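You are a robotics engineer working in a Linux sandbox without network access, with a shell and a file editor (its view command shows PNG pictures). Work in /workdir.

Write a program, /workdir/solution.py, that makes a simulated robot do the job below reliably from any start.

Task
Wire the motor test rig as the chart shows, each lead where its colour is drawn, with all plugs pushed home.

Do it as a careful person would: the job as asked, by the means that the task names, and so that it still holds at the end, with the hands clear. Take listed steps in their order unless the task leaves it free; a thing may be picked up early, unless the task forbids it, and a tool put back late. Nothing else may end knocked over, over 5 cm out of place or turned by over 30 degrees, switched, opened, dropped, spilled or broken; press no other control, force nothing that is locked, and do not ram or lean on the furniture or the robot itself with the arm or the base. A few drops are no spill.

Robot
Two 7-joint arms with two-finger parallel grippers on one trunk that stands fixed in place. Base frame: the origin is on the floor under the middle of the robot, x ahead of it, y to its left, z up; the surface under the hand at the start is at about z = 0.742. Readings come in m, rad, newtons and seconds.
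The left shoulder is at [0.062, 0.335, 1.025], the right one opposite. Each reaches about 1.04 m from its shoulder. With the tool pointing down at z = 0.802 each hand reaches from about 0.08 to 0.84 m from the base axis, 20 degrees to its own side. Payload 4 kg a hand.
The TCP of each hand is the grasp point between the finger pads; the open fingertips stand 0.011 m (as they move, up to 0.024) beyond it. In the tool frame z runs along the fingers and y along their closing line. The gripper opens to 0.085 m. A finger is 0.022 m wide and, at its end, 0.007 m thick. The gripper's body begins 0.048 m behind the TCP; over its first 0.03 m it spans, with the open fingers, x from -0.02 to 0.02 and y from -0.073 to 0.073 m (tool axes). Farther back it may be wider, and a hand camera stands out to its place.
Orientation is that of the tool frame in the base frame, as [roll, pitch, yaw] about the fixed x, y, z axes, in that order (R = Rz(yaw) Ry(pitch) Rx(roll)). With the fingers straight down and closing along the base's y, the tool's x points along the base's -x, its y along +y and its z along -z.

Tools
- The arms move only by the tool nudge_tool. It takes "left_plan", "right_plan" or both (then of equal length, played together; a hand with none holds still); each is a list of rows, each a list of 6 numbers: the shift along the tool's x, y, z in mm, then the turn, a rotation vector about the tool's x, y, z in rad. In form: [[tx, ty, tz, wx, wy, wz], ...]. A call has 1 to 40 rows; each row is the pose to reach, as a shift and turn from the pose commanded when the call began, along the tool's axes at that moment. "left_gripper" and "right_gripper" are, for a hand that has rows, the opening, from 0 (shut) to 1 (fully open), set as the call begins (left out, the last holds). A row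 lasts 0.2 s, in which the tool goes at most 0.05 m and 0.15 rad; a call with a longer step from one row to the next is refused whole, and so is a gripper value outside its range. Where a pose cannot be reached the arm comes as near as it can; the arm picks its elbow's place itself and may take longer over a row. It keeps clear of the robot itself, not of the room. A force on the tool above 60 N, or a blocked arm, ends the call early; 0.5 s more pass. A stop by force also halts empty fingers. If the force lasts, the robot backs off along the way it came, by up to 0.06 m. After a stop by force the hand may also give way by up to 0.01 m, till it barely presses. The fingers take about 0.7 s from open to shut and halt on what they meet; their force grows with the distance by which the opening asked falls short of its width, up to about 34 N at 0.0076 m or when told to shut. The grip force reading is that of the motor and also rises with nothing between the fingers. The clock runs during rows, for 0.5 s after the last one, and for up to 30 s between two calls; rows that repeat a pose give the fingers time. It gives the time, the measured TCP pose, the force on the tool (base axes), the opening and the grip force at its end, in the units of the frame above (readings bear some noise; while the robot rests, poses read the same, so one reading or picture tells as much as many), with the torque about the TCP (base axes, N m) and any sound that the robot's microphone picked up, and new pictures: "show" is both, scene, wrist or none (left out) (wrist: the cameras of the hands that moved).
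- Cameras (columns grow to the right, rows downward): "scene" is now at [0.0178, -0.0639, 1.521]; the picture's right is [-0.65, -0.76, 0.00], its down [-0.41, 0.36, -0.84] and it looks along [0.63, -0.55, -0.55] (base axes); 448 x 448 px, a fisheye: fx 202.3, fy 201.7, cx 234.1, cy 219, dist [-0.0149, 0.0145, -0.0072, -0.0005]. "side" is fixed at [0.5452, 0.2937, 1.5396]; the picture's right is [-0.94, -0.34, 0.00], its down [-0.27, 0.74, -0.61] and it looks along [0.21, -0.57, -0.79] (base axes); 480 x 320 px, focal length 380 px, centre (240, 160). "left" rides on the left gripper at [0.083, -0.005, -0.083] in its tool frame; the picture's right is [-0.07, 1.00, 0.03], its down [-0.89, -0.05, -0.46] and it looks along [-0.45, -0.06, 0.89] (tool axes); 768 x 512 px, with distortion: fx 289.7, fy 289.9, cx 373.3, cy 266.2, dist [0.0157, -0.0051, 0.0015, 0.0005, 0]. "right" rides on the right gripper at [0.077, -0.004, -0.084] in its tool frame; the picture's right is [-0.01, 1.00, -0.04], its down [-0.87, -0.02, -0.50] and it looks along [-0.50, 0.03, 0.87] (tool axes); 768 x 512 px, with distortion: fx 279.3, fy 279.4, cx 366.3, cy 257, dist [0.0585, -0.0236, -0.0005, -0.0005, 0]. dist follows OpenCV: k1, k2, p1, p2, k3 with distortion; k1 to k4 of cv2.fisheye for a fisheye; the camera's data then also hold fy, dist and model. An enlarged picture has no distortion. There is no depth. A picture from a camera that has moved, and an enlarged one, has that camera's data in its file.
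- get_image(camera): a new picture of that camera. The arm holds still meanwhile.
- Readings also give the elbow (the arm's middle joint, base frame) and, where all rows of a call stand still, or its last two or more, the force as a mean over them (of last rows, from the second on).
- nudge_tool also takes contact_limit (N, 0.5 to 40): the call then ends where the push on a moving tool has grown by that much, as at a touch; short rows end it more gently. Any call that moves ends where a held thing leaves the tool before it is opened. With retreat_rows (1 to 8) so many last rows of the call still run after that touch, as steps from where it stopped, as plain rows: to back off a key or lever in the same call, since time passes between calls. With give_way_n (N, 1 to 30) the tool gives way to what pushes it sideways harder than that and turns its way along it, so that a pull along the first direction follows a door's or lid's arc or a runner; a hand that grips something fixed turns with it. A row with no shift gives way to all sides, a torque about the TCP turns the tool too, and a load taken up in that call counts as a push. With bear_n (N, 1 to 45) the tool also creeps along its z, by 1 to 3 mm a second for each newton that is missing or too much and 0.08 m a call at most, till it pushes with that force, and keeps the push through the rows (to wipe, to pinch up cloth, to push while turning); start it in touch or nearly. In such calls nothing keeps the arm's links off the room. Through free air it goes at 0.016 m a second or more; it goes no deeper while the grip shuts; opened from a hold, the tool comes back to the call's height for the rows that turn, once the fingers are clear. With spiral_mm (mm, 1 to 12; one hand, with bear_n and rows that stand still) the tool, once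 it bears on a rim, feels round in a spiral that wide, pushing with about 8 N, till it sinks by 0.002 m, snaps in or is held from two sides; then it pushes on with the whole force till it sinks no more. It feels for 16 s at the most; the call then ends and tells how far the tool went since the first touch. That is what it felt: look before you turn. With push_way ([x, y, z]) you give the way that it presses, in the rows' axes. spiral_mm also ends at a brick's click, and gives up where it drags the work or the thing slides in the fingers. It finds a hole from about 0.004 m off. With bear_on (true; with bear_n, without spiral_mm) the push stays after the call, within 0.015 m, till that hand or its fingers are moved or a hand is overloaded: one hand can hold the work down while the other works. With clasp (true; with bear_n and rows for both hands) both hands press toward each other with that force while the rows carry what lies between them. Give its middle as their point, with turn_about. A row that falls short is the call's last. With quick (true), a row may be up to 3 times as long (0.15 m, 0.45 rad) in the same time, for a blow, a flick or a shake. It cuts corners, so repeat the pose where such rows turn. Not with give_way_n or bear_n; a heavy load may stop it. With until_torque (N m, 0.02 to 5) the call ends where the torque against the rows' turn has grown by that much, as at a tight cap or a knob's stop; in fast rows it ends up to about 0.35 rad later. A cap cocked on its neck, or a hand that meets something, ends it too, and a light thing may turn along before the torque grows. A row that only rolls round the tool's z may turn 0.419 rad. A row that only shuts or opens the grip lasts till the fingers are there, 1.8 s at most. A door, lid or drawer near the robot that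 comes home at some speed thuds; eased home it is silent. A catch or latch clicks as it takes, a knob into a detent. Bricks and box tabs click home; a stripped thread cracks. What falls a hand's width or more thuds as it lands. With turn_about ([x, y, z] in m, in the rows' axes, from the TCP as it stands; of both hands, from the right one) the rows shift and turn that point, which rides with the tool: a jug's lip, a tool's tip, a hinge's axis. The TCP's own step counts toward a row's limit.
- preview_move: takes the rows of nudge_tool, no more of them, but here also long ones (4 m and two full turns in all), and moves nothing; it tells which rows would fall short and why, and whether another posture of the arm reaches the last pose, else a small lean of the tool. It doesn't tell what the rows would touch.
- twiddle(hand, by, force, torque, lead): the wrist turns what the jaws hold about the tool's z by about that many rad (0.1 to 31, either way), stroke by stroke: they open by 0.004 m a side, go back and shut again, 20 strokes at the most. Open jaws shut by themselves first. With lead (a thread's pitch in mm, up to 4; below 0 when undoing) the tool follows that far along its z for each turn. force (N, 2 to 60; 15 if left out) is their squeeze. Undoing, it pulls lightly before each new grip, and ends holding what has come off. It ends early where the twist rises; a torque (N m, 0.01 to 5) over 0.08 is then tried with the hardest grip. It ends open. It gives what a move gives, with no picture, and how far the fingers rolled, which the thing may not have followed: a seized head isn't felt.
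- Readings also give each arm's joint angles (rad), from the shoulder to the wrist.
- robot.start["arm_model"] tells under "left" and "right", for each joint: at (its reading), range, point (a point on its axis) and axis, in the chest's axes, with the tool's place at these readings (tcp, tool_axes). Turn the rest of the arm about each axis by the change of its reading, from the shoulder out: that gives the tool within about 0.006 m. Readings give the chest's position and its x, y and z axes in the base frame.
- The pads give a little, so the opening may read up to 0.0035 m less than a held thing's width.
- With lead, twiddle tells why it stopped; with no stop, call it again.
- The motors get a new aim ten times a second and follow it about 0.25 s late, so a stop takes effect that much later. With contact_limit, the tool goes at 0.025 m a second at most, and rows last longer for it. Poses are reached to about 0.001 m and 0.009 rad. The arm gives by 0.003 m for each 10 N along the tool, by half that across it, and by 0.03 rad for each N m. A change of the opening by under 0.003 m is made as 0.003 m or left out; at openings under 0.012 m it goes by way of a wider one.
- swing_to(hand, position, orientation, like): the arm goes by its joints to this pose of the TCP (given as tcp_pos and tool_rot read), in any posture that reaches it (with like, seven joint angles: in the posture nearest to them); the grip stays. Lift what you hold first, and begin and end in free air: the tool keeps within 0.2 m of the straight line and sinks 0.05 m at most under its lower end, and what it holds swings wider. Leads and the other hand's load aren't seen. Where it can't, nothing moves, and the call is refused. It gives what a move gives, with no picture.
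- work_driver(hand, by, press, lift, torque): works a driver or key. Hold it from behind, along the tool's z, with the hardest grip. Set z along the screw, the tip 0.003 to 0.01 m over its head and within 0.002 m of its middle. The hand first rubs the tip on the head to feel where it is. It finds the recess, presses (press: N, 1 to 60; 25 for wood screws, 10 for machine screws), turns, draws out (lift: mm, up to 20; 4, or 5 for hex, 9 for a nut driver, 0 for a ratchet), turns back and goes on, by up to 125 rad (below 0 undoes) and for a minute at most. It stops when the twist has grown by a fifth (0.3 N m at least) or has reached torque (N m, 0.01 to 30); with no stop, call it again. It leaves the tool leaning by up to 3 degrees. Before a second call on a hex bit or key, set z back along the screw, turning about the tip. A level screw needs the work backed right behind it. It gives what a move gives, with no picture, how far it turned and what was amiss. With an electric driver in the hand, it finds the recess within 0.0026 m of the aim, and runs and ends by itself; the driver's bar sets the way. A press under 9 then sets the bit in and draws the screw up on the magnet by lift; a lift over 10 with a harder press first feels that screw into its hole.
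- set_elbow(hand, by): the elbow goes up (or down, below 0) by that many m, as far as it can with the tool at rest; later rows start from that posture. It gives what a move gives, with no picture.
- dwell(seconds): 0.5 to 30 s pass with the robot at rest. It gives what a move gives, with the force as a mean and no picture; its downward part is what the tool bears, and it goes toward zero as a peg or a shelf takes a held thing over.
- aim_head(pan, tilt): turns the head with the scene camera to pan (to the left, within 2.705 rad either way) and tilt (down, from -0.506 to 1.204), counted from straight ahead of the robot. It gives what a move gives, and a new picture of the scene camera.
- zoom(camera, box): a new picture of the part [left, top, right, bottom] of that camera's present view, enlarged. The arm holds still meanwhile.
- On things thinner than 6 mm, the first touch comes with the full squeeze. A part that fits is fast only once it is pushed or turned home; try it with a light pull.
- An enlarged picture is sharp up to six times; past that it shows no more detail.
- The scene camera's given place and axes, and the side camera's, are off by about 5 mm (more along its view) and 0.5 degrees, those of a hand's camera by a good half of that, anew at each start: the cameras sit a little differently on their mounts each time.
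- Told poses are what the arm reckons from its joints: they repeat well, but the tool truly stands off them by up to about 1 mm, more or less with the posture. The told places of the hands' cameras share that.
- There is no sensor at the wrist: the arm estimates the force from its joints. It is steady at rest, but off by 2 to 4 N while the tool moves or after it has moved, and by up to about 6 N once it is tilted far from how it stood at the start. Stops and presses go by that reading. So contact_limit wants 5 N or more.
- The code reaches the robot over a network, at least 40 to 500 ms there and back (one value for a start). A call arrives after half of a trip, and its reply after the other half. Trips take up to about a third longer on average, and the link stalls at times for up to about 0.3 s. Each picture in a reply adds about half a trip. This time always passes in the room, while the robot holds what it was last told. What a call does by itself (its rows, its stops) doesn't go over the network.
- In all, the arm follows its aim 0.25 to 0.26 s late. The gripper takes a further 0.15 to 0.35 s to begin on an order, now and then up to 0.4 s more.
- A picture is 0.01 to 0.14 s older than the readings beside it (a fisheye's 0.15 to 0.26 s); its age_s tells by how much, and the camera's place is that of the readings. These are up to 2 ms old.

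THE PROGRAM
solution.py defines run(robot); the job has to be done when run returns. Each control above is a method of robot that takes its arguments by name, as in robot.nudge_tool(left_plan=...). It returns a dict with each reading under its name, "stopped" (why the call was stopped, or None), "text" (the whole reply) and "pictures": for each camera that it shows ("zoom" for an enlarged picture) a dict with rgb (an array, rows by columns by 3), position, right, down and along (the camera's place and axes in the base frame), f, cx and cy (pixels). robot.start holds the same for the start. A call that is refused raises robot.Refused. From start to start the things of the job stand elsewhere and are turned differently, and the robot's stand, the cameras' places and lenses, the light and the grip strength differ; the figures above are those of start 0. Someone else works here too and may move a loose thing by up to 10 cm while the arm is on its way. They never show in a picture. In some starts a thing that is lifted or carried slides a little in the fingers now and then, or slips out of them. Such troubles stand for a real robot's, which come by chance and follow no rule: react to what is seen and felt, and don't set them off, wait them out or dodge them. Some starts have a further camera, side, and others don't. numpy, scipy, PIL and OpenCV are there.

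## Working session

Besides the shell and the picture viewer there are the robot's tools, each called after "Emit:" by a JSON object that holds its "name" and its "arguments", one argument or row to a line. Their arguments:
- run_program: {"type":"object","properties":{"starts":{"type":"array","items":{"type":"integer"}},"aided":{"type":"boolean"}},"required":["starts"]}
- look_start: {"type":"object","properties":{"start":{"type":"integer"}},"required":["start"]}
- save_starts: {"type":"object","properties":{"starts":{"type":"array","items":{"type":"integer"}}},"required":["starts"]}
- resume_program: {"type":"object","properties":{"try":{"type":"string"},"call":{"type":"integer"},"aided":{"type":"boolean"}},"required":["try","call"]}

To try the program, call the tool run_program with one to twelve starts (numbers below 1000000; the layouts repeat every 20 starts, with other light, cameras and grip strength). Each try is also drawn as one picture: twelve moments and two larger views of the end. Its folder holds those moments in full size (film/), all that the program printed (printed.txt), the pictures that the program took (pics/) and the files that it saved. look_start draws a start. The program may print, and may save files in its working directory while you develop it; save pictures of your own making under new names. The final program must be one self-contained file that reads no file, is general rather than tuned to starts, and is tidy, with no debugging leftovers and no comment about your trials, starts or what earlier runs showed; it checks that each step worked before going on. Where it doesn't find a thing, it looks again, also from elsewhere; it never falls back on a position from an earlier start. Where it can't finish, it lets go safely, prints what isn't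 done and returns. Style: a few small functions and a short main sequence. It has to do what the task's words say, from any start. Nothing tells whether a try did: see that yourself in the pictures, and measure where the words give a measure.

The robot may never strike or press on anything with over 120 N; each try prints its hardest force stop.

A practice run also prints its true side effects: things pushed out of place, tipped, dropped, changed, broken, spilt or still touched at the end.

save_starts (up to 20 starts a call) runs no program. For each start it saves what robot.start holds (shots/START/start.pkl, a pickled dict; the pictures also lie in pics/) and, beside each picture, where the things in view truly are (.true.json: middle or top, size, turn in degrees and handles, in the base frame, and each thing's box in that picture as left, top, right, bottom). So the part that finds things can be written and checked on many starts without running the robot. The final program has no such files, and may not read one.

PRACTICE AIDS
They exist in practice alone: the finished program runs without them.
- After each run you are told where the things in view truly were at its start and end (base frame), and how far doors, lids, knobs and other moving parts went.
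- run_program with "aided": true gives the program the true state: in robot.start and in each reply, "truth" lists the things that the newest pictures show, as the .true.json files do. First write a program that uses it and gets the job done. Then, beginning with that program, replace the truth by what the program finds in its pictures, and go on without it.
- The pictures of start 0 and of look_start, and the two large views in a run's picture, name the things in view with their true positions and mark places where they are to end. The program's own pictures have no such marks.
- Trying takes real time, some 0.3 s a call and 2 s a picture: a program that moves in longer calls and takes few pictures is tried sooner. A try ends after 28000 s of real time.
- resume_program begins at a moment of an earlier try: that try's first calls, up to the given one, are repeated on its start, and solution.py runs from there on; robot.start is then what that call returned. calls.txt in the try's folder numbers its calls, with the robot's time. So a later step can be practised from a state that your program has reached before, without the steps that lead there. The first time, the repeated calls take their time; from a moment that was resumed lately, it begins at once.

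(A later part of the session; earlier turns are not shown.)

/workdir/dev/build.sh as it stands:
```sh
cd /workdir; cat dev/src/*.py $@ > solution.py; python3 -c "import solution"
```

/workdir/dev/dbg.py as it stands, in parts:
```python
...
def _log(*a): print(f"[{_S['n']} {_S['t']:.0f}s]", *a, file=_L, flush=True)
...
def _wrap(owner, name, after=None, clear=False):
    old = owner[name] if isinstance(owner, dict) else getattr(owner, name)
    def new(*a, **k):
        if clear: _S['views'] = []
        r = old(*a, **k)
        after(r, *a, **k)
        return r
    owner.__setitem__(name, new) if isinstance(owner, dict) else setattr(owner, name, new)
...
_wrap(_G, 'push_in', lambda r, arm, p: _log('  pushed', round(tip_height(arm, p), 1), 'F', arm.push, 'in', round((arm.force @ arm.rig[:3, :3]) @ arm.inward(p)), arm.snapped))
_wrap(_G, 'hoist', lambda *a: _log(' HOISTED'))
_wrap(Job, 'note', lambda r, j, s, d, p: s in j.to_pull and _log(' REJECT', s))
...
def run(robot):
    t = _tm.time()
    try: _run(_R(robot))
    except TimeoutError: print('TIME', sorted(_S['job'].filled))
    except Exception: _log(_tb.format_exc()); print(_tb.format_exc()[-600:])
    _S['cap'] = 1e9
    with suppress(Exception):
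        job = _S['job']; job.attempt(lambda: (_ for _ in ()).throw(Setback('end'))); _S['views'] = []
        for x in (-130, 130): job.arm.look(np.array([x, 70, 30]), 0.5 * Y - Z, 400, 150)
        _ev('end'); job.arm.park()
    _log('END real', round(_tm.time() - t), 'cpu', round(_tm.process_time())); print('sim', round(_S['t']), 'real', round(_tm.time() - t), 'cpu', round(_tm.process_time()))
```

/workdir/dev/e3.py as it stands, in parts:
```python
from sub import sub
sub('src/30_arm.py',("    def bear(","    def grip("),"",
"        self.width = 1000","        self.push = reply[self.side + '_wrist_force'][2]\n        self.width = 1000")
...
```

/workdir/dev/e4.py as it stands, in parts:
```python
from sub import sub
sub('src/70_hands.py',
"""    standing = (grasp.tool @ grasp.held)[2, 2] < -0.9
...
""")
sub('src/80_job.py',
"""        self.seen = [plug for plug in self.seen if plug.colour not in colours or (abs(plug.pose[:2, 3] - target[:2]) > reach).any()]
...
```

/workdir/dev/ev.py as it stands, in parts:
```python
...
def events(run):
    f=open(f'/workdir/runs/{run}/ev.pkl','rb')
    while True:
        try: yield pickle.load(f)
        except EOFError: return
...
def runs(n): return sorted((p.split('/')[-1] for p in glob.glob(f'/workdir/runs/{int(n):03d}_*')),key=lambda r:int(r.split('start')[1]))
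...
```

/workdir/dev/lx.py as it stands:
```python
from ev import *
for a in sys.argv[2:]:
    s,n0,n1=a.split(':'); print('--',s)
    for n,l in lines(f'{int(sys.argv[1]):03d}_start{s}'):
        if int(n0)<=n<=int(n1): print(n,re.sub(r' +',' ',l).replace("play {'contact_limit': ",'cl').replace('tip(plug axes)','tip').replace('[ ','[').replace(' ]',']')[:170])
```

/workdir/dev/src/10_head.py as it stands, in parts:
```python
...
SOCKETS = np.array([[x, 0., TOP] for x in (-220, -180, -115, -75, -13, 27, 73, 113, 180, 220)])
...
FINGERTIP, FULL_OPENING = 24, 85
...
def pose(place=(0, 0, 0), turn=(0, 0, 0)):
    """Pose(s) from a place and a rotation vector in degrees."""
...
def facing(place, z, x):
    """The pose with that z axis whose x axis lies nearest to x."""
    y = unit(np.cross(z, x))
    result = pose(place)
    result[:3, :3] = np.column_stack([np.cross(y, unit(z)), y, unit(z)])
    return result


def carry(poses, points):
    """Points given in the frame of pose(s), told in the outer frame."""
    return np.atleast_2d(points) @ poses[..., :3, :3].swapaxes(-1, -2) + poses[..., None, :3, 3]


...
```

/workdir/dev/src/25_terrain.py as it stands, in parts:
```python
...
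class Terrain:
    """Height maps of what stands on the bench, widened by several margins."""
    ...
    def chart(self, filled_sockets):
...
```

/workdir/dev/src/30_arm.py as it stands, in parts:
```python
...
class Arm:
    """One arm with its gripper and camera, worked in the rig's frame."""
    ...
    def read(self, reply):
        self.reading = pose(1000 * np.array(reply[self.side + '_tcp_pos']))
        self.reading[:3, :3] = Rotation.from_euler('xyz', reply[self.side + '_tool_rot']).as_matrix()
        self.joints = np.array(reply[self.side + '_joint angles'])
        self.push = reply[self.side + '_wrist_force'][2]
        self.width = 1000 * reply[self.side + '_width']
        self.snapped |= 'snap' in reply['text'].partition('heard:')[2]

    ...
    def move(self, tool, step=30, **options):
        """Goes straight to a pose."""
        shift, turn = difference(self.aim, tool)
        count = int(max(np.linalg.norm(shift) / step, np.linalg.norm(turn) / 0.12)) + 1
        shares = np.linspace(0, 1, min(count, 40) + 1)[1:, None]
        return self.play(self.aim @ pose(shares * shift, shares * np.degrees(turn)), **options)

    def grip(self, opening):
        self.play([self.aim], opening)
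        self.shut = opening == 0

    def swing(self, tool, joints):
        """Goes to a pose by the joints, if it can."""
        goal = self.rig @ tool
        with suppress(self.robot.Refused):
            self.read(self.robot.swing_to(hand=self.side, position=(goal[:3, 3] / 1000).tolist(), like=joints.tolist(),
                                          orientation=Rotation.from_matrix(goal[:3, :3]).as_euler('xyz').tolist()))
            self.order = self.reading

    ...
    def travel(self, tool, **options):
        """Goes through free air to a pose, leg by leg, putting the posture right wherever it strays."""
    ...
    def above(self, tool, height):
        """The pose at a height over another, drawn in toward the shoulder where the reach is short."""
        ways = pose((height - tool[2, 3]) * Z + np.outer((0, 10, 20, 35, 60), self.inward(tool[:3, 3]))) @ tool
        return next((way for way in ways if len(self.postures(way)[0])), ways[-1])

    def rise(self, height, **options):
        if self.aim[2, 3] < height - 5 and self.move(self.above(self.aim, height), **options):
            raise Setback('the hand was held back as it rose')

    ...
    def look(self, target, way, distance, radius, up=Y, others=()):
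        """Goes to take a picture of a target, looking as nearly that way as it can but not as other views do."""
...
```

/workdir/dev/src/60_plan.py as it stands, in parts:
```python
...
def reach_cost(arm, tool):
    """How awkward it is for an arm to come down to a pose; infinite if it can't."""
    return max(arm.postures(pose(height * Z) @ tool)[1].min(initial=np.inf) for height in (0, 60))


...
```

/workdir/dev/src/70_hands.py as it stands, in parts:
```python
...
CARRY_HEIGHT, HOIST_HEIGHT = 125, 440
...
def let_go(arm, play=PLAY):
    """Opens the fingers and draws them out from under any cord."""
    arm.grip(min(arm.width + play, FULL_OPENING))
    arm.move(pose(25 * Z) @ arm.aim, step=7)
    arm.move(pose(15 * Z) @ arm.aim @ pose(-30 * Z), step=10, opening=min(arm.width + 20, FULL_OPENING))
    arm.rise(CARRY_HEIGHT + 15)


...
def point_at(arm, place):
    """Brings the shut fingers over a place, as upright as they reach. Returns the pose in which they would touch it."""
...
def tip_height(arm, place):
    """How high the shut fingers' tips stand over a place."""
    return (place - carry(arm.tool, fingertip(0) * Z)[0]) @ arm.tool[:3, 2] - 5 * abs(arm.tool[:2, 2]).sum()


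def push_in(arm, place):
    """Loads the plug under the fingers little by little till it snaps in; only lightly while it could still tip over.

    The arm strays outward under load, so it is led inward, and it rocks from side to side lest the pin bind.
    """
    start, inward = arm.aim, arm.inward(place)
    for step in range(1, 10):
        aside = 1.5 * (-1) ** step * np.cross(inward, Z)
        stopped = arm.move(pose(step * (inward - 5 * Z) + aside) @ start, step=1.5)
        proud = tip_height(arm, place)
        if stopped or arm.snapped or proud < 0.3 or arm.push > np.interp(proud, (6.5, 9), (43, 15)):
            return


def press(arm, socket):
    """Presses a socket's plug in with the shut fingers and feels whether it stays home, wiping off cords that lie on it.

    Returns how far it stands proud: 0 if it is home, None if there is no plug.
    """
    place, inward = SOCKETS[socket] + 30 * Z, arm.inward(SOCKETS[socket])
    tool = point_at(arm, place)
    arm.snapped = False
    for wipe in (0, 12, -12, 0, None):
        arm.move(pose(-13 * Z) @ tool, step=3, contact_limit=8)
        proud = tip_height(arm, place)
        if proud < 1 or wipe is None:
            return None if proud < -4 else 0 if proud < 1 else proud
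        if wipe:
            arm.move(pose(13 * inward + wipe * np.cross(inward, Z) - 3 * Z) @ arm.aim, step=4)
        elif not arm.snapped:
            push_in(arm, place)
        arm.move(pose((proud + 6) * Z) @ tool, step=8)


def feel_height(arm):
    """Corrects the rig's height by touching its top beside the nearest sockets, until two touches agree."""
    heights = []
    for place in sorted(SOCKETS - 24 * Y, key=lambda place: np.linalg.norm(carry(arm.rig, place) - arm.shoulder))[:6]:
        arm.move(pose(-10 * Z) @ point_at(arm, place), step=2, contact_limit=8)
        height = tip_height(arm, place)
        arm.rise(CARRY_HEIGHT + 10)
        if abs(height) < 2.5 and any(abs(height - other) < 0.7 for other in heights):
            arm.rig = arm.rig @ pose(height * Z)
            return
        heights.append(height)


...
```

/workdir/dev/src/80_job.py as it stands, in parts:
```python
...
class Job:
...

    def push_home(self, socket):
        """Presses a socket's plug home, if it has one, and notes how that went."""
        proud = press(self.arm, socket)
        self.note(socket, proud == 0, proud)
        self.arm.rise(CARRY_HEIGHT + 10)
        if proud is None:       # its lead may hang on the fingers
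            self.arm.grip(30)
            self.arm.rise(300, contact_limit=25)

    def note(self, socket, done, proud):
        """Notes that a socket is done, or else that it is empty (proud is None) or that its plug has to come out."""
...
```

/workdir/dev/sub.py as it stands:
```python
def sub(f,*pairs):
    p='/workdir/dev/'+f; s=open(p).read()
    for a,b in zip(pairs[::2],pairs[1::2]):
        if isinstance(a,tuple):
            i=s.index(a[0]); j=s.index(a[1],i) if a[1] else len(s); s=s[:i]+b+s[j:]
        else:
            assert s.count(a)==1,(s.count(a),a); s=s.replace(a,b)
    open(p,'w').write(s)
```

View /workdir/view/a.png

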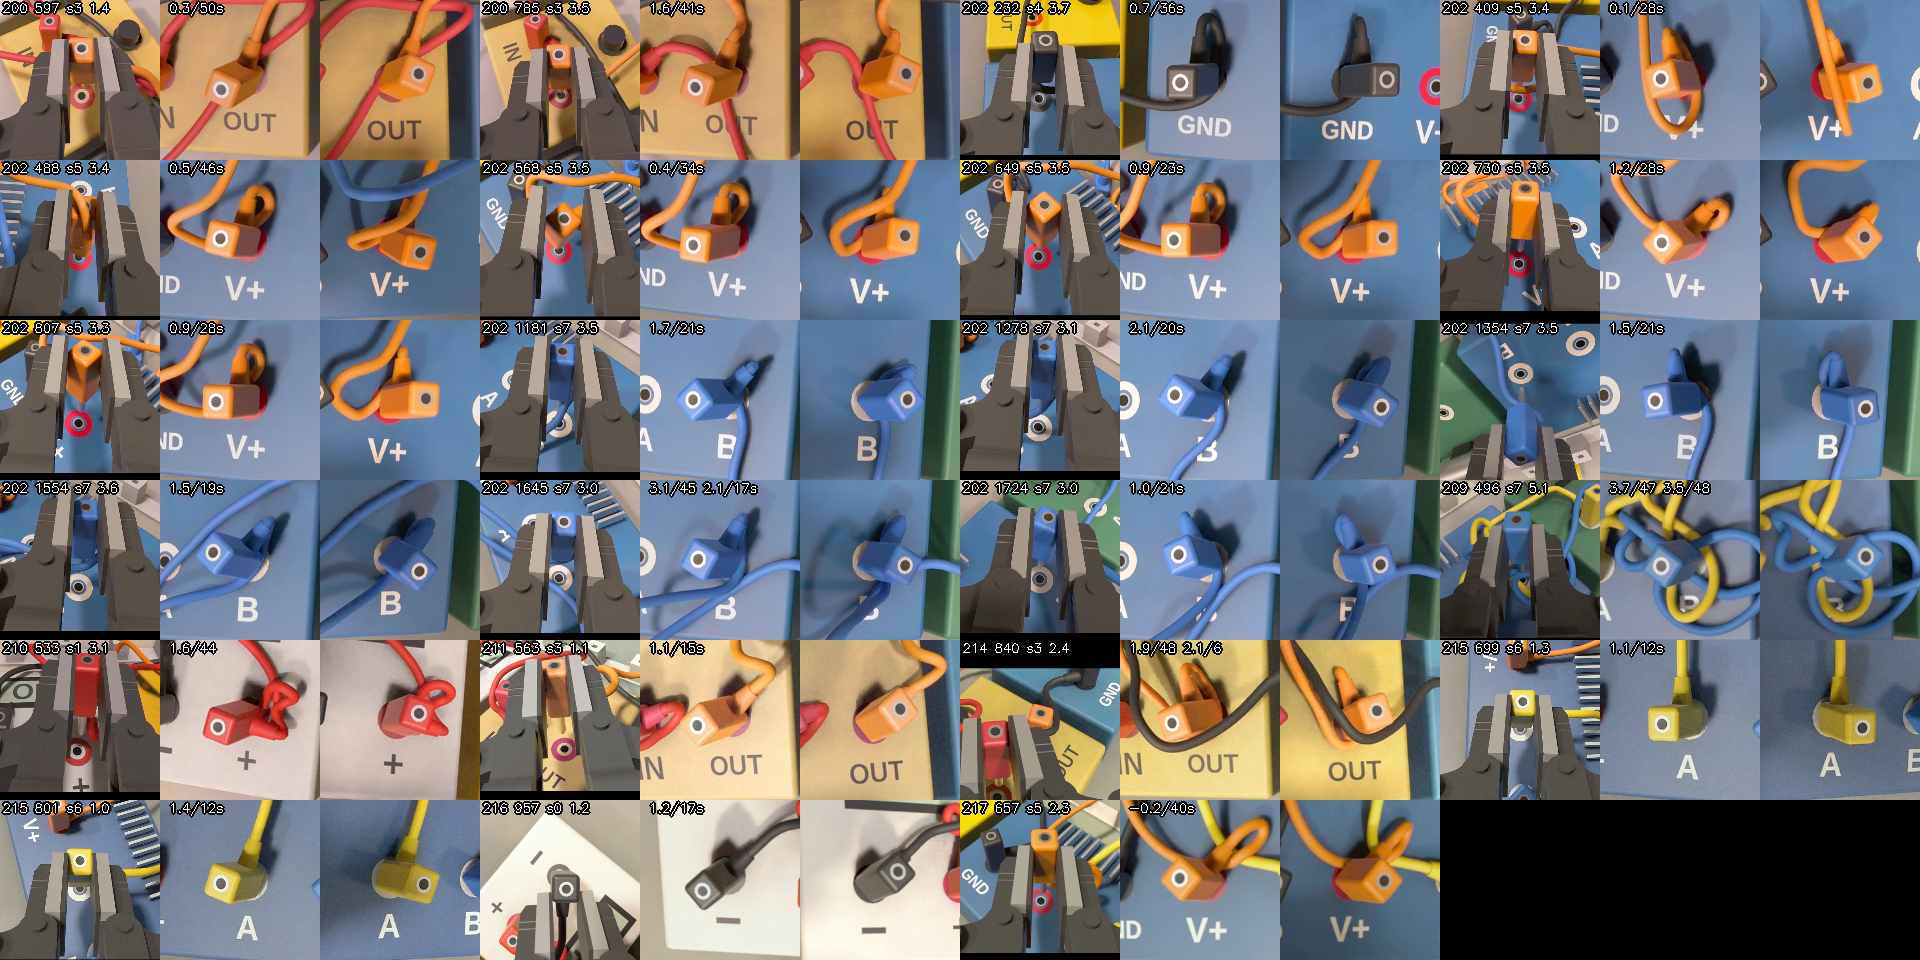

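```bash
cd /workdir/dev && cat > b4.py <<'E'
SOCK, FILLED = 4, {0}
def test(job):
    arm = job.arm; arm.shut = True; job.filled = set(FILLED); job.terrain.chart(job.filled); T = []
    def snap(t):
        arm.rise(140)
        v = arm.look(SOCKETS[SOCK] + 10 * Z, 0.5 * Y - 0.3 * X - Z, 210, 45)
        im = np.ascontiguousarray(cv2.resize(v.rgb, (450, 300))[:, 45:405, ::-1]); cv2.putText(im, t, (3, 15), 0, 0.5, (255, 0, 255), 2); T.append(im); cv2.imwrite('seq.png', np.hstack(T))
    snap('start')
    for by in (1.6, 1.6):
        place = SOCKETS[SOCK] + 21 * Z
        tool = facing(place, -Z, -Y) @ pose(-FINGERTIP * Z)
        arm.grip(24); arm.travel(arm.above(tool, 135)); arm.move(pose(25 * Z) @ tool); arm.move(tool, step=4, contact_limit=8)
        r = job.robot.twiddle(hand=arm.side, by=by, force=30, torque=0.15); arm.read(r); arm.order = arm.reading
        print([l for l in r['text'].split('\n') if not l.startswith(('left_', 'right_', 'chest', 'head', 'time'))], arm.width)
        snap(f'by {by}')
        print(press(arm, SOCK))
    snap('pressed')
    raise TimeoutError
E
python3 - <<'E'
from sub import sub
sub('src/70_hands.py',"        if stopped or arm.snapped or proud < 0.3 or arm.push > np.interp(proud, (6.5, 9), (43, 15)):","        if stopped or proud < 0.3 or arm.push > (20 if arm.snapped else np.interp(proud, (6.5, 9), (43, 15))):",
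'''            arm.move(pose(13 * inward + wipe * np.cross(inward, Z) - 3 * Z) @ arm.aim, step=4)
        elif not arm.snapped:
''','''            arm.move(pose(13 * inward + wipe * np.cross(inward, Z) - 2 * Z) @ arm.aim, step=4)
            arm.move(pose(8 * Z) @ arm.aim, step=4)
        else:
''',"(0, 12, -12, 0, None)","(0, 11, -11, 0, None)","if proud < 1 or wipe is None:","if proud < 1 or wipe is None or wipe and proud > 12.5:")
E
sh build.sh; python3 mkres.py 024_start202 b4.py; cat > /tmp/p.py <<'E'
import re,glob
for f in sorted(glob.glob('/workdir/runs/019_*/log.txt')+glob.glob('/workdir/runs/024_*/log.txt')):
    o=[]
    for l in open(f):
        m=re.search(r"'contact_limit': 8} TOUCH.* d \[(.*?)\].* w 0.0",l)
        if m: o.append(round(float(m[1].split()[2])-13,1))
        if 'pushed' in l: o.append('P'+l.split()[3]+'s'*('True' in l))
        if 'PRESS' in l or 'plan' in l or 'felt' in l:
            if 'PRESS' in l and o and (o[0]>8.5 or len(o)>3 and l.split()[4]=='0'): print(f[15:26],l.split()[0],*o)
            o=[]
E
python3 /tmp/p.py
```

```text
19_start100 [360 2.0 P1.7 1.9 1.8 1.8 P-0.5s -0.4
19_start100 [449 9.9 P1.5 0.4
19_start100 [612 9.4 P0.0s 3.2 -0.1
19_start100 [899 8.7 P-0.4s -0.5
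19_start100 [988 11.3 P10.9 11.2 11.4 11.6 P-0.3s -0.4
19_start104 [680 9.1 P0.8s 0.6
19_start107 [256 14.5 P13.9 13.9 14.4 13.8 P13.0 13.6
19_start108 [1526 6.0 P1.2s 1.0 1.0
19_start112 [868 9.0 P-0.0s 0.4
19_start113 [1577 4.6 P1.3s 1.2 1.0
19_start118 [302 11.9 P-0.3s -0.2
19_start118 [479 6.4 P2.1 1.2 1.0
19_start118 [709 5.9 P1.9 1.1 1.1 1.0 0.9
19_start119 [833 6.4 P2.2 2.6 2.7 2.9 P0.5s 0.4
19_start119 [930 12.5 P1.9 2.1 2.1 2.1 P1.9 2.2
19_start119 [1205 9.2 P-0.1s 0.2
24_start202 [1803 14.4 P13.9 14.0 14.2 -7.8
24_start202 [2208 14.0 P13.7 13.9 13.9
24_start210 [533 9.7 P1.6 2.6 2.7 2.8 3.1
24_start214 [456 10.1 P-0.3s 3.7 3.5 0.0
24_start214 [640 8.6 P0.0s 0.4
24_start217 [404 10.3 P0.0s 0.1
```

Emit:
{"name": "resume_program", "arguments": {
  "try": "024_start202",
  "call": 232
}}

```text
start 202: the program ran to its end; ended at 586 s after 53 calls; force stops 0; side effects: none; picture: runs/025_start202/film.png
truly, at the start (base frame, m): black lead middle [0.865, -0.174, 0.737]; black plug middle [0.868, -0.233, 0.737], turned -112.0 degrees; black plug middle [0.828, -0.137, 0.737], turned 90.0 degrees; red lead middle [0.778, -0.262, 0.735]; red plug middle [0.759, -0.079, 0.737], turned -85.0 degrees; red plug middle [0.778, -0.43, 0.737], turned 20.0 degrees; orange lead middle [0.686, -0.438, 0.742]; orange plug middle [0.67, -0.354, 0.741], turned -117.0 degrees; orange plug middle [0.619, -0.539, 0.737], turned 66.0 degrees; yellow lead middle [0.747, -0.567, 0.75]; yellow plug middle [0.696, -0.513, 0.737], turned -116.0 degrees; yellow plug middle [0.696, -0.61, 0.737], turned 97.0 degrees; blue lead middle [0.693, -0.391, 0.741]; blue plug middle [0.744, -0.231, 0.737], turned 132.0 degrees; blue plug middle [0.629, -0.523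, 0.746], turned 166.0 degrees; knurled nut middle [0.586, 0.128, 0.738], turned -142.0 degrees
truly, at the end (base frame, m): black lead middle [0.624, -0.23, 0.779]; black plug middle [0.569, -0.328, 0.777], turned 78.0 degrees; black plug middle [0.614, -0.127, 0.777], turned -111.0 degrees; red lead middle [0.778, -0.262, 0.735]; red plug middle [0.759, -0.079, 0.737], turned -85.0 degrees; red plug middle [0.778, -0.43, 0.737], turned 18.0 degrees; orange lead middle [0.686, -0.438, 0.742]; orange plug middle [0.67, -0.354, 0.741], turned -117.0 degrees; orange plug middle [0.619, -0.539, 0.737], turned 66.0 degrees; yellow lead middle [0.747, -0.567, 0.75]; yellow plug middle [0.696, -0.513, 0.737], turned -116.0 degrees; yellow plug middle [0.696, -0.61, 0.737], turned 97.0 degrees; blue lead middle [0.693, -0.391, 0.741]; blue plug middle [0.744, -0.231, 0.737], turned 132.0 degrees; blue plug middle [0.629, -0.523, 0.746], turned 166.0 degrees
['fingers rolled: 1.606', 'strokes: 2'] 18.4
0
['fingers rolled: 1.606', 'strokes: 2'] 18.4
0
TIME [0]
sim 586 real 101 cpu 1
```

View /workdir/runs/025_start202/seq.png

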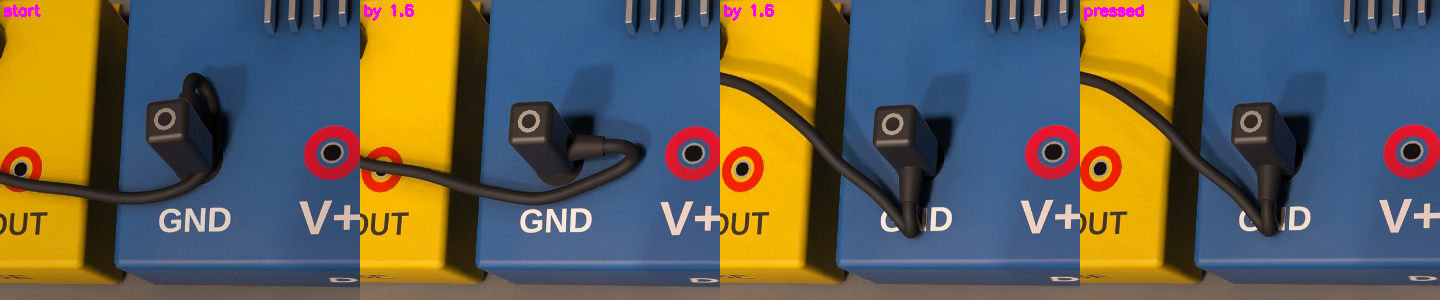

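```bash
cd /workdir/dev && python3 lx.py 25 202:0:60 | cut -c1-160; grep twiddle -B1 -A1 ../runs/025_start202/calls.txt | tr '\n' ';'
```

```text
-- 202
20 cl8} TOUCH at [-12.9 1.2 98.4] d [0.1 1.2 17.6] F [0.7 -0.7 2.4] w 0.0
23 pushed -0.1 F 19.6 in 0 False
25 cl8} TOUCH at [-13.4 -0.4 93.8] d [-0.4 -0.4 13.] F [-0.1 -1.4 2.1] w 0.0
25 PRESS 4 0 h -0.0 False
41 cl8} TOUCH at [-13.4 0.5 94.4] d [-0.4 0.5 13.6] F [-0.5 -1.3 1.6] w 0.0
41 PRESS 4 0 h 0.6 False
44 SETBACK end < _run_module_as_main _run_code <module> run attempt <lambda>
48 swing [1. 0.] [-0.8 -0.3 -1.1 0.2 -0.1 0.3 -0.] 
50 swing [0. 0.] [-0.4 -0.8 -1.1 0. -0.9 1.1 0.9] 
53 END real 101 cpu 1
243 501.4 s nudge_tool;244 509.2 s twiddle;245 510.2 s nudge_tool;--;263 539.5 s nudge_tool;264 547.3 s twiddle;265 548.2 s nudge_tool;
```

```bash
cd /workdir/dev && sed -i 's/^SOCK, FILLED = .*/SOCK, FILLED = 5, {0, 4}/; s/for by in (1.6, 1.6)/for by in (-1.6, 3.2, 1.6)/' b4.py && sh build.sh && cat > t49.py <<'E'
from ev import *
import types
am=pickle.load(open('/workdir/shots/0/start.pkl','rb'))
robot=types.SimpleNamespace(start=am)
for r in runs(19)+runs(24):
    rig=next(e for e in events(r) if e['kind']=='cal')['rig']; o=[]
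    for side in ('right','left'):
        arm=Arm(robot,side,Terrain()); arm.rig=rig
        o.append(''.join('x' if reach_cost(arm,facing(s+45*Z,-Z,-Y))<np.inf else '.' for s in SOCKETS))
    print(r[9:],*o,end=' | ')
E
python3 t49.py; python3 mkres.py 024_start202 b4.py
```

```text
100 xxxxxxxxxx xxx....... | 101 xxxxxxxxxx xxxx...... | 103 xxxxxxxxxx .......... | 104 .......... xxxxxxxxx. | 105 xxxxxxxxxx xx........ | 106 xxxxxxxxxx xxxx...... | 107 xxxxxxxxxx xxx....... | 108 xxxxxxxxxx .......... | 112 xxxxxxxxxx xxx....... | 113 xxxxxxxxxx xxx....... | 118 xxxxxxxxxx xxx....... | 119 xxxxxxxxxx x......... | 200 xxxxxxxxxx xxx....... | 201 xxxxxxxxxx xxxx...... | 202 xxxxxxxxxx .......... | 208 xxxxxxxxxx .......... | 209 xxxxxxxxxx xx........ | 210 xxxxxxxxxx .......... | 211 xxxxxxxxxx xx........ | 213 xxxxxxxxxx xxx....... | 214 xxxxxxxxxx .......... | 215 xxxxxxxxxx x......... | 216 xxxxxxxxxx .......... | 217 xxxxxxxxxx xx........ | 
```

Emit:
{"name": "resume_program", "arguments": {
  "try": "024_start202",
  "call": 568
}}

```text
start 202: the program ran to its end; ended at 1300 s after 69 calls; force stops 1, the hardest at 60 N; side effects: none; picture: runs/026_start202/film.png
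truly, at the start (base frame, m): black lead middle [0.865, -0.174, 0.737]; black plug middle [0.868, -0.233, 0.737], turned -112.0 degrees; black plug middle [0.828, -0.137, 0.737], turned 90.0 degrees; red lead middle [0.778, -0.262, 0.735]; red plug middle [0.759, -0.079, 0.737], turned -85.0 degrees; red plug middle [0.778, -0.43, 0.737], turned 20.0 degrees; orange lead middle [0.686, -0.438, 0.742]; orange plug middle [0.67, -0.354, 0.741], turned -117.0 degrees; orange plug middle [0.619, -0.539, 0.737], turned 66.0 degrees; yellow lead middle [0.747, -0.567, 0.75]; yellow plug middle [0.696, -0.513, 0.737], turned -116.0 degrees; yellow plug middle [0.696, -0.61, 0.737], turned 97.0 degrees; blue lead middle [0.693, -0.391, 0.741]; blue plug middle [0.744, -0.231, 0.737], turned 132.0 degrees; blue plug middle [0.629, -0.523, 0.746], turned 166.0 degrees; knurled nut middle [0.586, 0.128, 0.738], turned -142.0 degrees
truly, at the end (base frame, m): black lead middle [0.643, -0.233, 0.775]; black plug middle [0.576, -0.326, 0.777], turned -56.0 degrees; black plug middle [0.614, -0.127, 0.777], turned -112.0 degrees; red lead middle [0.776, -0.262, 0.735]; red plug middle [0.775, -0.431, 0.737], turned 13.0 degrees; orange lead middle [0.719, -0.504, 0.742]; orange plug middle [0.774, -0.492, 0.741], turned -149.0 degrees; orange plug middle [0.616, -0.559, 0.74], turned -18.0 degrees; yellow lead middle [0.749, -0.57, 0.75]; yellow plug middle [0.697, -0.514, 0.737], turned -113.0 degrees; yellow plug middle [0.695, -0.608, 0.738], turned 95.0 degrees; blue lead middle [0.636, -0.417, 0.768]; blue plug middle [0.656, -0.398, 0.743], turned -76.0 degrees; blue plug middle [0.707, -0.376, 0.741], turned 175.0 degrees
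['stops so far: 1, the hardest at 60 N', 'fingers rolled: 0.0', 'strokes: 0', 'stopped: the jaws are shut, and hold nothing'] 0.0
None
['stops so far: 1, the hardest at 60 N', 'fingers rolled: 0.0', 'strokes: 0', 'stopped: the jaws are shut, and hold nothing'] 0.0
None
['stops so far: 1, the hardest at 60 N', 'fingers rolled: 0.0', 'strokes: 0', 'stopped: the jaws are shut, and hold nothing'] 0.0
None
TIME [0, 4]
sim 1300 real 118 cpu 2
```

View /workdir/runs/026_start202/seq.png

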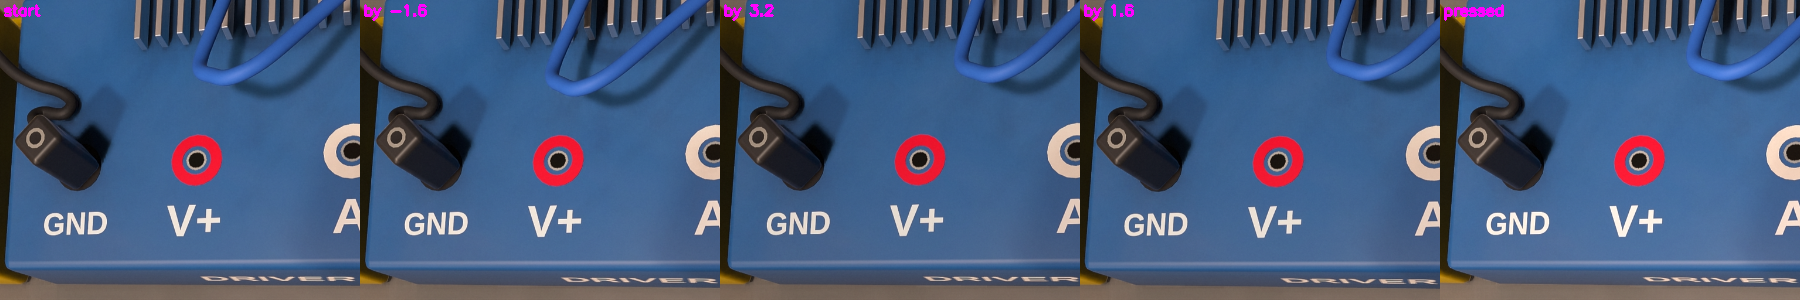

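```bash
cd /workdir/dev && python3 lx.py 26 202:0:30 | cut -c1-200; python3 lx.py 24 202:550:575 | cut -c1-160; sed -n '566,575p' ../runs/026_start202/calls.txt | tr '\n' ';'; sed -n '566,575p' ../runs/024_start202/calls.txt | tr '\n' ';'
```

```text
-- 202
12 STOPPED twiddle the jaws are shut, and hold nothing [[1.5001220643618933e-05, -0.9999987316628043, -0.0015926229138643856, 27.36502898930226], [-0.9999979998881481, -1.18
21 PRESS 5 None h -13.1 False
28 STOPPED twiddle the jaws are shut, and hold nothing [[-0.001984993475804507, -0.9999967679434871, 0.0015886797915764912, 26.665087460538444], [-0.9999960298952362, 0.0019
-- 202
553 cl8} TOUCH at [26.6 0.8 99.2] d [-0.4 0.8 18.4] F [-1.4 -1.3 1.5] w 0.0
558 heard: snap
558 pushed 0.4 F 34.1 in 6 True
560 cl8} TOUCH at [27.2 -0.5 97.] d [0.2 -0.5 16.2] F [0.5 -0.5 2.] w 0.0
563 cl8} TOUCH at [27.3 0.4 97.1] d [0.3 0.4 16.3] F [0.2 -0.9 1.7] w 0.0
566 cl8} TOUCH at [27.5 -0.1 97.5] d [0.5 -0.1 16.7] F [0. -0.8 2.3] w 0.0
568 cl8} TOUCH at [27. 0.4 97.3] d [-0. 0.4 16.5] F [-0.4 -0.2 1.8] w 0.0
568 PRESS 5 3.5 h 3.5 True
568 REJECT 5
572 swing [1. 0.] [-1.1 -0.2 -1.4 0. 0.9 -0.4 -0.9] 
566 1168.8 s nudge_tool;567 1169.6 s nudge_tool;568 1171.2 s nudge_tool;569 1171.2 s get_image;570 1171.4 s get_image;571 1172.6 s nudge_tool;572 1175.6 s nudge_tool;573 1175.7 s zoom;574 1176.9 s nudge_tool;575 1179.5 s nudge_tool;566 1131.5 s nudge_tool;567 1132.2 s nudge_tool;568 1133.9 s nudge_tool;569 1134.9 s nudge_tool;570 1136.5 s nudge_tool;571 1136.6 s zoom;572 1139.2 s nudge_tool;573 1143.4 s swing_to;574 1143.5 s zoom;575 1146.2 s nudge_tool;
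```

```bash
cd /workdir/dev && python3 - <<'E'
from sub import sub
sub('src/30_arm.py','''    def swing(self''','''    def twiddle(self, by):
        self.read(self.robot.twiddle(hand=self.side, by=by, force=30, torque=0.15))
        self.order = self.reading

    def swing(self''')
sub('src/70_hands.py','''def feel_height(''','''def twist(arm, socket, by):
    """Turns a plug in its socket, so that its sleeve draws out a cord that is caught under it."""
    tool = facing(SOCKETS[socket] + (21 + FINGERTIP) * Z, -Z, Y)
    arm.grip(24)
    arm.travel(arm.above(tool, CARRY_HEIGHT))
    if not arm.move(tool, step=4, contact_limit=8):
        arm.twiddle(by)
    let_go(arm, 4)


def feel_height(''')
sub('src/80_job.py',('''    def push_home(''','''        if proud is None:       # its lead'''),'''    def push_home(self, socket):
        """Presses a socket's plug home, if it has one, turning it to and fro where it stays proud. Notes how that went."""
        for by in (1.7, -3.4, 5.1, -6.8, None):
            proud = press(self.arm, socket)
            self.note(socket, proud == 0, proud)
            self.arm.rise(CARRY_HEIGHT + 10)
            if not (by and proud and proud < 9):
                break
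            twist(self.arm, socket, by)
''')
sub('dbg.py',"_wrap(_G, 'hoist'","_wrap(Arm, 'twiddle', lambda r, arm, by: _log(' TWIST', by, [l for l in _S['text'].split('\\n') if l.startswith(('fingers', 'stopped'))], round(arm.width, 1)))\n_wrap(_G, 'hoist'")
E
cat > b5.py <<'E'
SOCK, FILLED, SIGN = 4, {0}, -1
def test(job):
    arm = job.arm; arm.shut = True; job.filled = set(FILLED); job.terrain.chart(job.filled); T = []
    def snap(t):
        arm.rise(140)
        v = arm.look(SOCKETS[SOCK] + 10 * Z, 0.5 * Y - 0.3 * X - Z, 210, 45)
        im = np.ascontiguousarray(cv2.resize(v.rgb, (375, 250))[:, 40:335, ::-1]); cv2.putText(im, t, (3, 15), 0, 0.5, (255, 0, 255), 2); T.append(im); cv2.imwrite('seq.png', np.hstack(T))
    snap('start'); old = twist
    globals()['twist'] = lambda a, s, by: (old(a, s, SIGN * by), snap(str(SIGN * by)))
    job.push_home(SOCK)
    raise TimeoutError
E
sh build.sh; python3 mkres.py 024_start202 b5.py; grep -m1 REJECT ../runs/019_*/log.txt ../runs/017_*/log.txt
```

```text
../runs/019_start100/log.txt:[311 724s]  REJECT 1
../runs/019_start103/log.txt:[582 1174s]  REJECT 8
../runs/019_start105/log.txt:[113 240s]  REJECT 8
../runs/019_start106/log.txt:[610 1240s]  REJECT 4
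../runs/019_start107/log.txt:[172 401s]  REJECT 4
../runs/019_start108/log.txt:[836 1672s]  REJECT 9
../runs/019_start112/log.txt:[407 940s]  REJECT 7
../runs/019_start113/log.txt:[235 537s]  REJECT 3
../runs/019_start119/log.txt:[662 1432s]  REJECT 1
../runs/017_start104/log.txt:[110 248s]  REJECT 0
../runs/017_start107/log.txt:[317 702s]  REJECT 4
../runs/017_start113/log.txt:[178 444s]  REJECT 5
../runs/017_start118/log.txt:[123 268s]  REJECT 2
```

Emit:
{"name": "resume_program", "arguments": {
  "try": "024_start202",
  "call": 232
}}

```text
start 202: the program ran to its end; ended at 665 s after 100 calls; force stops 3, the hardest at 110 N; side effects: none; picture: runs/027_start202/film.png
truly, at the start (base frame, m): black lead middle [0.865, -0.174, 0.737]; black plug middle [0.868, -0.233, 0.737], turned -112.0 degrees; black plug middle [0.828, -0.137, 0.737], turned 90.0 degrees; red lead middle [0.778, -0.262, 0.735]; red plug middle [0.759, -0.079, 0.737], turned -85.0 degrees; red plug middle [0.778, -0.43, 0.737], turned 20.0 degrees; orange lead middle [0.686, -0.438, 0.742]; orange plug middle [0.67, -0.354, 0.741], turned -117.0 degrees; orange plug middle [0.619, -0.539, 0.737], turned 66.0 degrees; yellow lead middle [0.747, -0.567, 0.75]; yellow plug middle [0.696, -0.513, 0.737], turned -116.0 degrees; yellow plug middle [0.696, -0.61, 0.737], turned 97.0 degrees; blue lead middle [0.693, -0.391, 0.741]; blue plug middle [0.744, -0.231, 0.737], turned 132.0 degrees; blue plug middle [0.629, -0.523, 0.746], turned 166.0 degrees; knurled nut middle [0.586, 0.128, 0.738], turned -142.0 degrees
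truly, at the end (base frame, m): black lead middle [0.608, -0.233, 0.777]; black plug middle [0.571, -0.332, 0.777], turned 157.0 degrees; black plug middle [0.614, -0.127, 0.777], turned -112.0 degrees; red lead middle [0.778, -0.262, 0.735]; red plug middle [0.778, -0.43, 0.737], turned 18.0 degrees; orange lead middle [0.686, -0.438, 0.742]; orange plug middle [0.67, -0.354, 0.741], turned -117.0 degrees; orange plug middle [0.619, -0.539, 0.737], turned 66.0 degrees; yellow lead middle [0.747, -0.567, 0.75]; yellow plug middle [0.696, -0.513, 0.737], turned -116.0 degrees; yellow plug middle [0.696, -0.61, 0.737], turned 97.0 degrees; blue lead middle [0.693, -0.391, 0.741]; blue plug middle [0.744, -0.231, 0.737], turned 132.0 degrees; blue plug middle [0.629, -0.523, 0.746], turned 166.0 degrees
TIME [0, 4]
sim 665 real 195 cpu 1
```

View /workdir/runs/027_start202/seq.png

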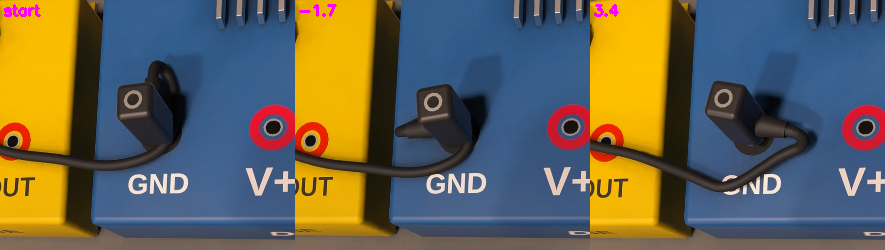

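```bash
cd /workdir/dev && python3 lx.py 27 202:0:200 | grep -v "swing\|TOUCH" | cut -c1-160
```

```text
-- 202
14 pushed 1.1 F 46.5 in 6 False
29 play {} the force on the tool passed its limit at 82 N (the readings are from after the at [-13.6 0.7 96.1] d [-3.2 4.9 23.9] F [-0.1 -1.1 0.2] w 0.0
29 pushed 2.2 F 0.2 in 1 False
31 PRESS 4 2.4 h 2.4 False
31 REJECT 4
36 TWIST -1.7 ['fingers rolled: -1.693'] 18.8
54 play {} the force on the tool passed its limit at 92 N (the readings are from after the at [-13.5 0.3 96.1] d [-2.5 4.6 23.6] F [0.6 -2. 5.] w 0.0
54 pushed 2.2 F 5.0 in 2 False
69 play {} the force on the tool passed its limit at 110 N (the readings are from after the at [-11.6 3.4 96.5] d [-1.3 7.3 24.5] F [-1.2 -1.9 4.9] w 0.0
69 pushed 2.5 F 4.9 in 2 False
71 PRESS 4 2.6 h 2.6 False
71 REJECT 4
76 TWIST 3.4 ['fingers rolled: 3.403'] 18.4
88 pushed 0.1 F 18.2 in 3 False
90 PRESS 4 0 h -0.0 False
91 SETBACK end < _run_module_as_main _run_code <module> run attempt <lambda>
100 END real 195 cpu 1
```

```bash
cd /workdir/dev && cat > b6.py <<'E'
SOCK = 4
def test(job):
    arm = job.arm; arm.shut = True; job.terrain.chart({0})
    place, inward = SOCKETS[SOCK] + 30 * Z, arm.inward(SOCKETS[SOCK]); across = np.cross(inward, Z)
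    tool = point_at(arm, place)
    for name, dz, lead, rock, row in (('now', 5, .2, 1.5, 1.5), ('norock', 5, .2, 0, 1.5), ('plain', 5, 0, 0, 1.5), ('fine', 2, .2, 0, 1), ('finerock', 2, .2, 0.7, 1), ('fineplain', 2, 0, 0, 1)):
        arm.move(pose(-13 * Z) @ tool, step=3, contact_limit=8)
        start = arm.aim; o = []
        for step in range(1, 25):
            stopped = arm.move(pose(step * dz * (lead * inward - Z) + rock * (-1) ** step * across) @ start, step=row)
            F = arm.force @ arm.rig[:3, :3]; d = carry(arm.tool, 24 * Z)[0] - place
            o.append(f"{F[2]:.0f}({F @ inward:.0f},{F @ across:.0f}|{d @ inward:.1f},{d @ across:.1f},{tip_height(arm, place):.1f})" if F[2] > 20 or stopped else f"{F[2]:.0f}")
            if stopped: o.append(stopped.split(' at ')[1][:6])
            if stopped or arm.push > 48: break
        print(name, *o)
        arm.move(pose(10 * Z) @ tool, step=8)
    raise TimeoutError
E
sed -i 's/^    with suppress(Exception):$/    with suppress(Exception):\n        assert "test" not in _G/' dbg.py; python3 mkres.py 024_start202 b6.py
```

```text
(no output)
```

Emit:
{"name": "resume_program", "arguments": {
  "try": "024_start202",
  "call": 232
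}}

```text
start 202: the program ran to its end; ended at 588 s after 82 calls; force stops 1, the hardest at 73 N; side effects: none; picture: runs/028_start202/film.png
truly, at the start (base frame, m): black lead middle [0.865, -0.174, 0.737]; black plug middle [0.868, -0.233, 0.737], turned -112.0 degrees; black plug middle [0.828, -0.137, 0.737], turned 90.0 degrees; red lead middle [0.778, -0.262, 0.735]; red plug middle [0.759, -0.079, 0.737], turned -85.0 degrees; red plug middle [0.778, -0.43, 0.737], turned 20.0 degrees; orange lead middle [0.686, -0.438, 0.742]; orange plug middle [0.67, -0.354, 0.741], turned -117.0 degrees; orange plug middle [0.619, -0.539, 0.737], turned 66.0 degrees; yellow lead middle [0.747, -0.567, 0.75]; yellow plug middle [0.696, -0.513, 0.737], turned -116.0 degrees; yellow plug middle [0.696, -0.61, 0.737], turned 97.0 degrees; blue lead middle [0.693, -0.391, 0.741]; blue plug middle [0.744, -0.231, 0.737], turned 132.0 degrees; blue plug middle [0.629, -0.523, 0.746], turned 166.0 degrees; knurled nut middle [0.586, 0.128, 0.738], turned -142.0 degrees
truly, at the end (base frame, m): black lead middle [0.606, -0.236, 0.776]; black plug middle [0.577, -0.329, 0.779], turned -95.0 degrees; black plug middle [0.614, -0.127, 0.777], turned -111.0 degrees; red lead middle [0.778, -0.262, 0.735]; red plug middle [0.778, -0.43, 0.737], turned 18.0 degrees; orange lead middle [0.686, -0.438, 0.742]; orange plug middle [0.67, -0.354, 0.741], turned -117.0 degrees; orange plug middle [0.619, -0.539, 0.737], turned 66.0 degrees; yellow lead middle [0.747, -0.567, 0.75]; yellow plug middle [0.696, -0.513, 0.737], turned -116.0 degrees; yellow plug middle [0.696, -0.61, 0.737], turned 97.0 degrees; blue lead middle [0.693, -0.391, 0.741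]; blue plug middle [0.744, -0.231, 0.737], turned 132.0 degrees; blue plug middle [0.629, -0.523, 0.746], turned 166.0 degrees; wiring chart middle [0.954, -0.506, 0.863], turned -102.0 degrees; black detector middle [0.672, 0.069, 0.743], turned -46.0 degrees
now 10 18 24(3,2|0.4,0.1,2.0) 33(5,-1|0.4,0.7,2.0) 37(5,2|0.2,0.6,0.7) 4(3,1|-0.3,-0.1,1.8) 73 N (
norock 9 17 25(2,0|-0.5,0.2,1.7) 31(5,-0|-0.3,0.2,0.6) 38(6,0|-0.4,0.4,-0.2) 47(7,-0|-0.4,0.4,-0.3) 55(9,-1|-0.4,0.4,-0.3)
plain 11 19 28(8,-1|-1.3,0.0,1.9) 33(9,-1|-1.3,-0.3,0.9) 42(12,-1|-1.4,-0.3,0.8) 50(15,-1|-1.5,0.1,-0.0)
fine 5 9 12 15 18 21(3,1|0.1,-0.3,2.3) 22(3,1|0.4,-0.5,1.0) 24(3,1|0.4,-0.2,0.8) 27(4,1|0.3,-0.4,0.1) 31(6,1|0.3,-0.4,0.1) 34(5,0|0.4,-0.6,-0.1) 36(6,0|0.5,-0.6,-0.0) 39(6,1|0.5,-0.8,-0.1) 42(6,1|0.7,-0.8,-0.2) 45(7,0|0.7,-0.9,-0.3) 48(7,0|0.7,-0.9,-0.3)
finerock 5 8 11 14 17 21(3,0|-0.1,-0.0,2.5) 24(2,1|-0.0,-0.1,2.4) 25(3,-0|0.0,0.2,0.8) 27(3,2|0.4,-0.0,-0.1) 31(3,0|0.5,0.0,-0.2) 35(5,2|0.4,-0.1,-0.3) 38(5,0|0.5,-0.1,-0.3) 41(6,1|0.4,-0.4,-0.4) 44(6,-0|0.3,-0.5,-0.4) 47(7,1|0.4,-0.4,-0.5) 51(8,-1|0.4,-0.4,-0.5)
fineplain 4 7 11 14 17 21(6,0|-0.4,0.1,0.7) 24(7,0|-0.4,0.1,0.7) 28(8,0|-0.5,0.1,0.7) 32(10,-0|-0.5,0.2,-0.0) 35(11,0|-0.5,0.2,-0.0) 37(11,0|-0.5,0.2,-0.0) 40(13,-0|-0.5,0.1,-0.1) 44(14,-0|-0.5,0.1,-0.1) 47(15,-0|-0.5,0.2,-0.1) 51(16,-0|-0.5,0.2,-0.1)
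TIME []
sim 588 real 121 cpu 1
```

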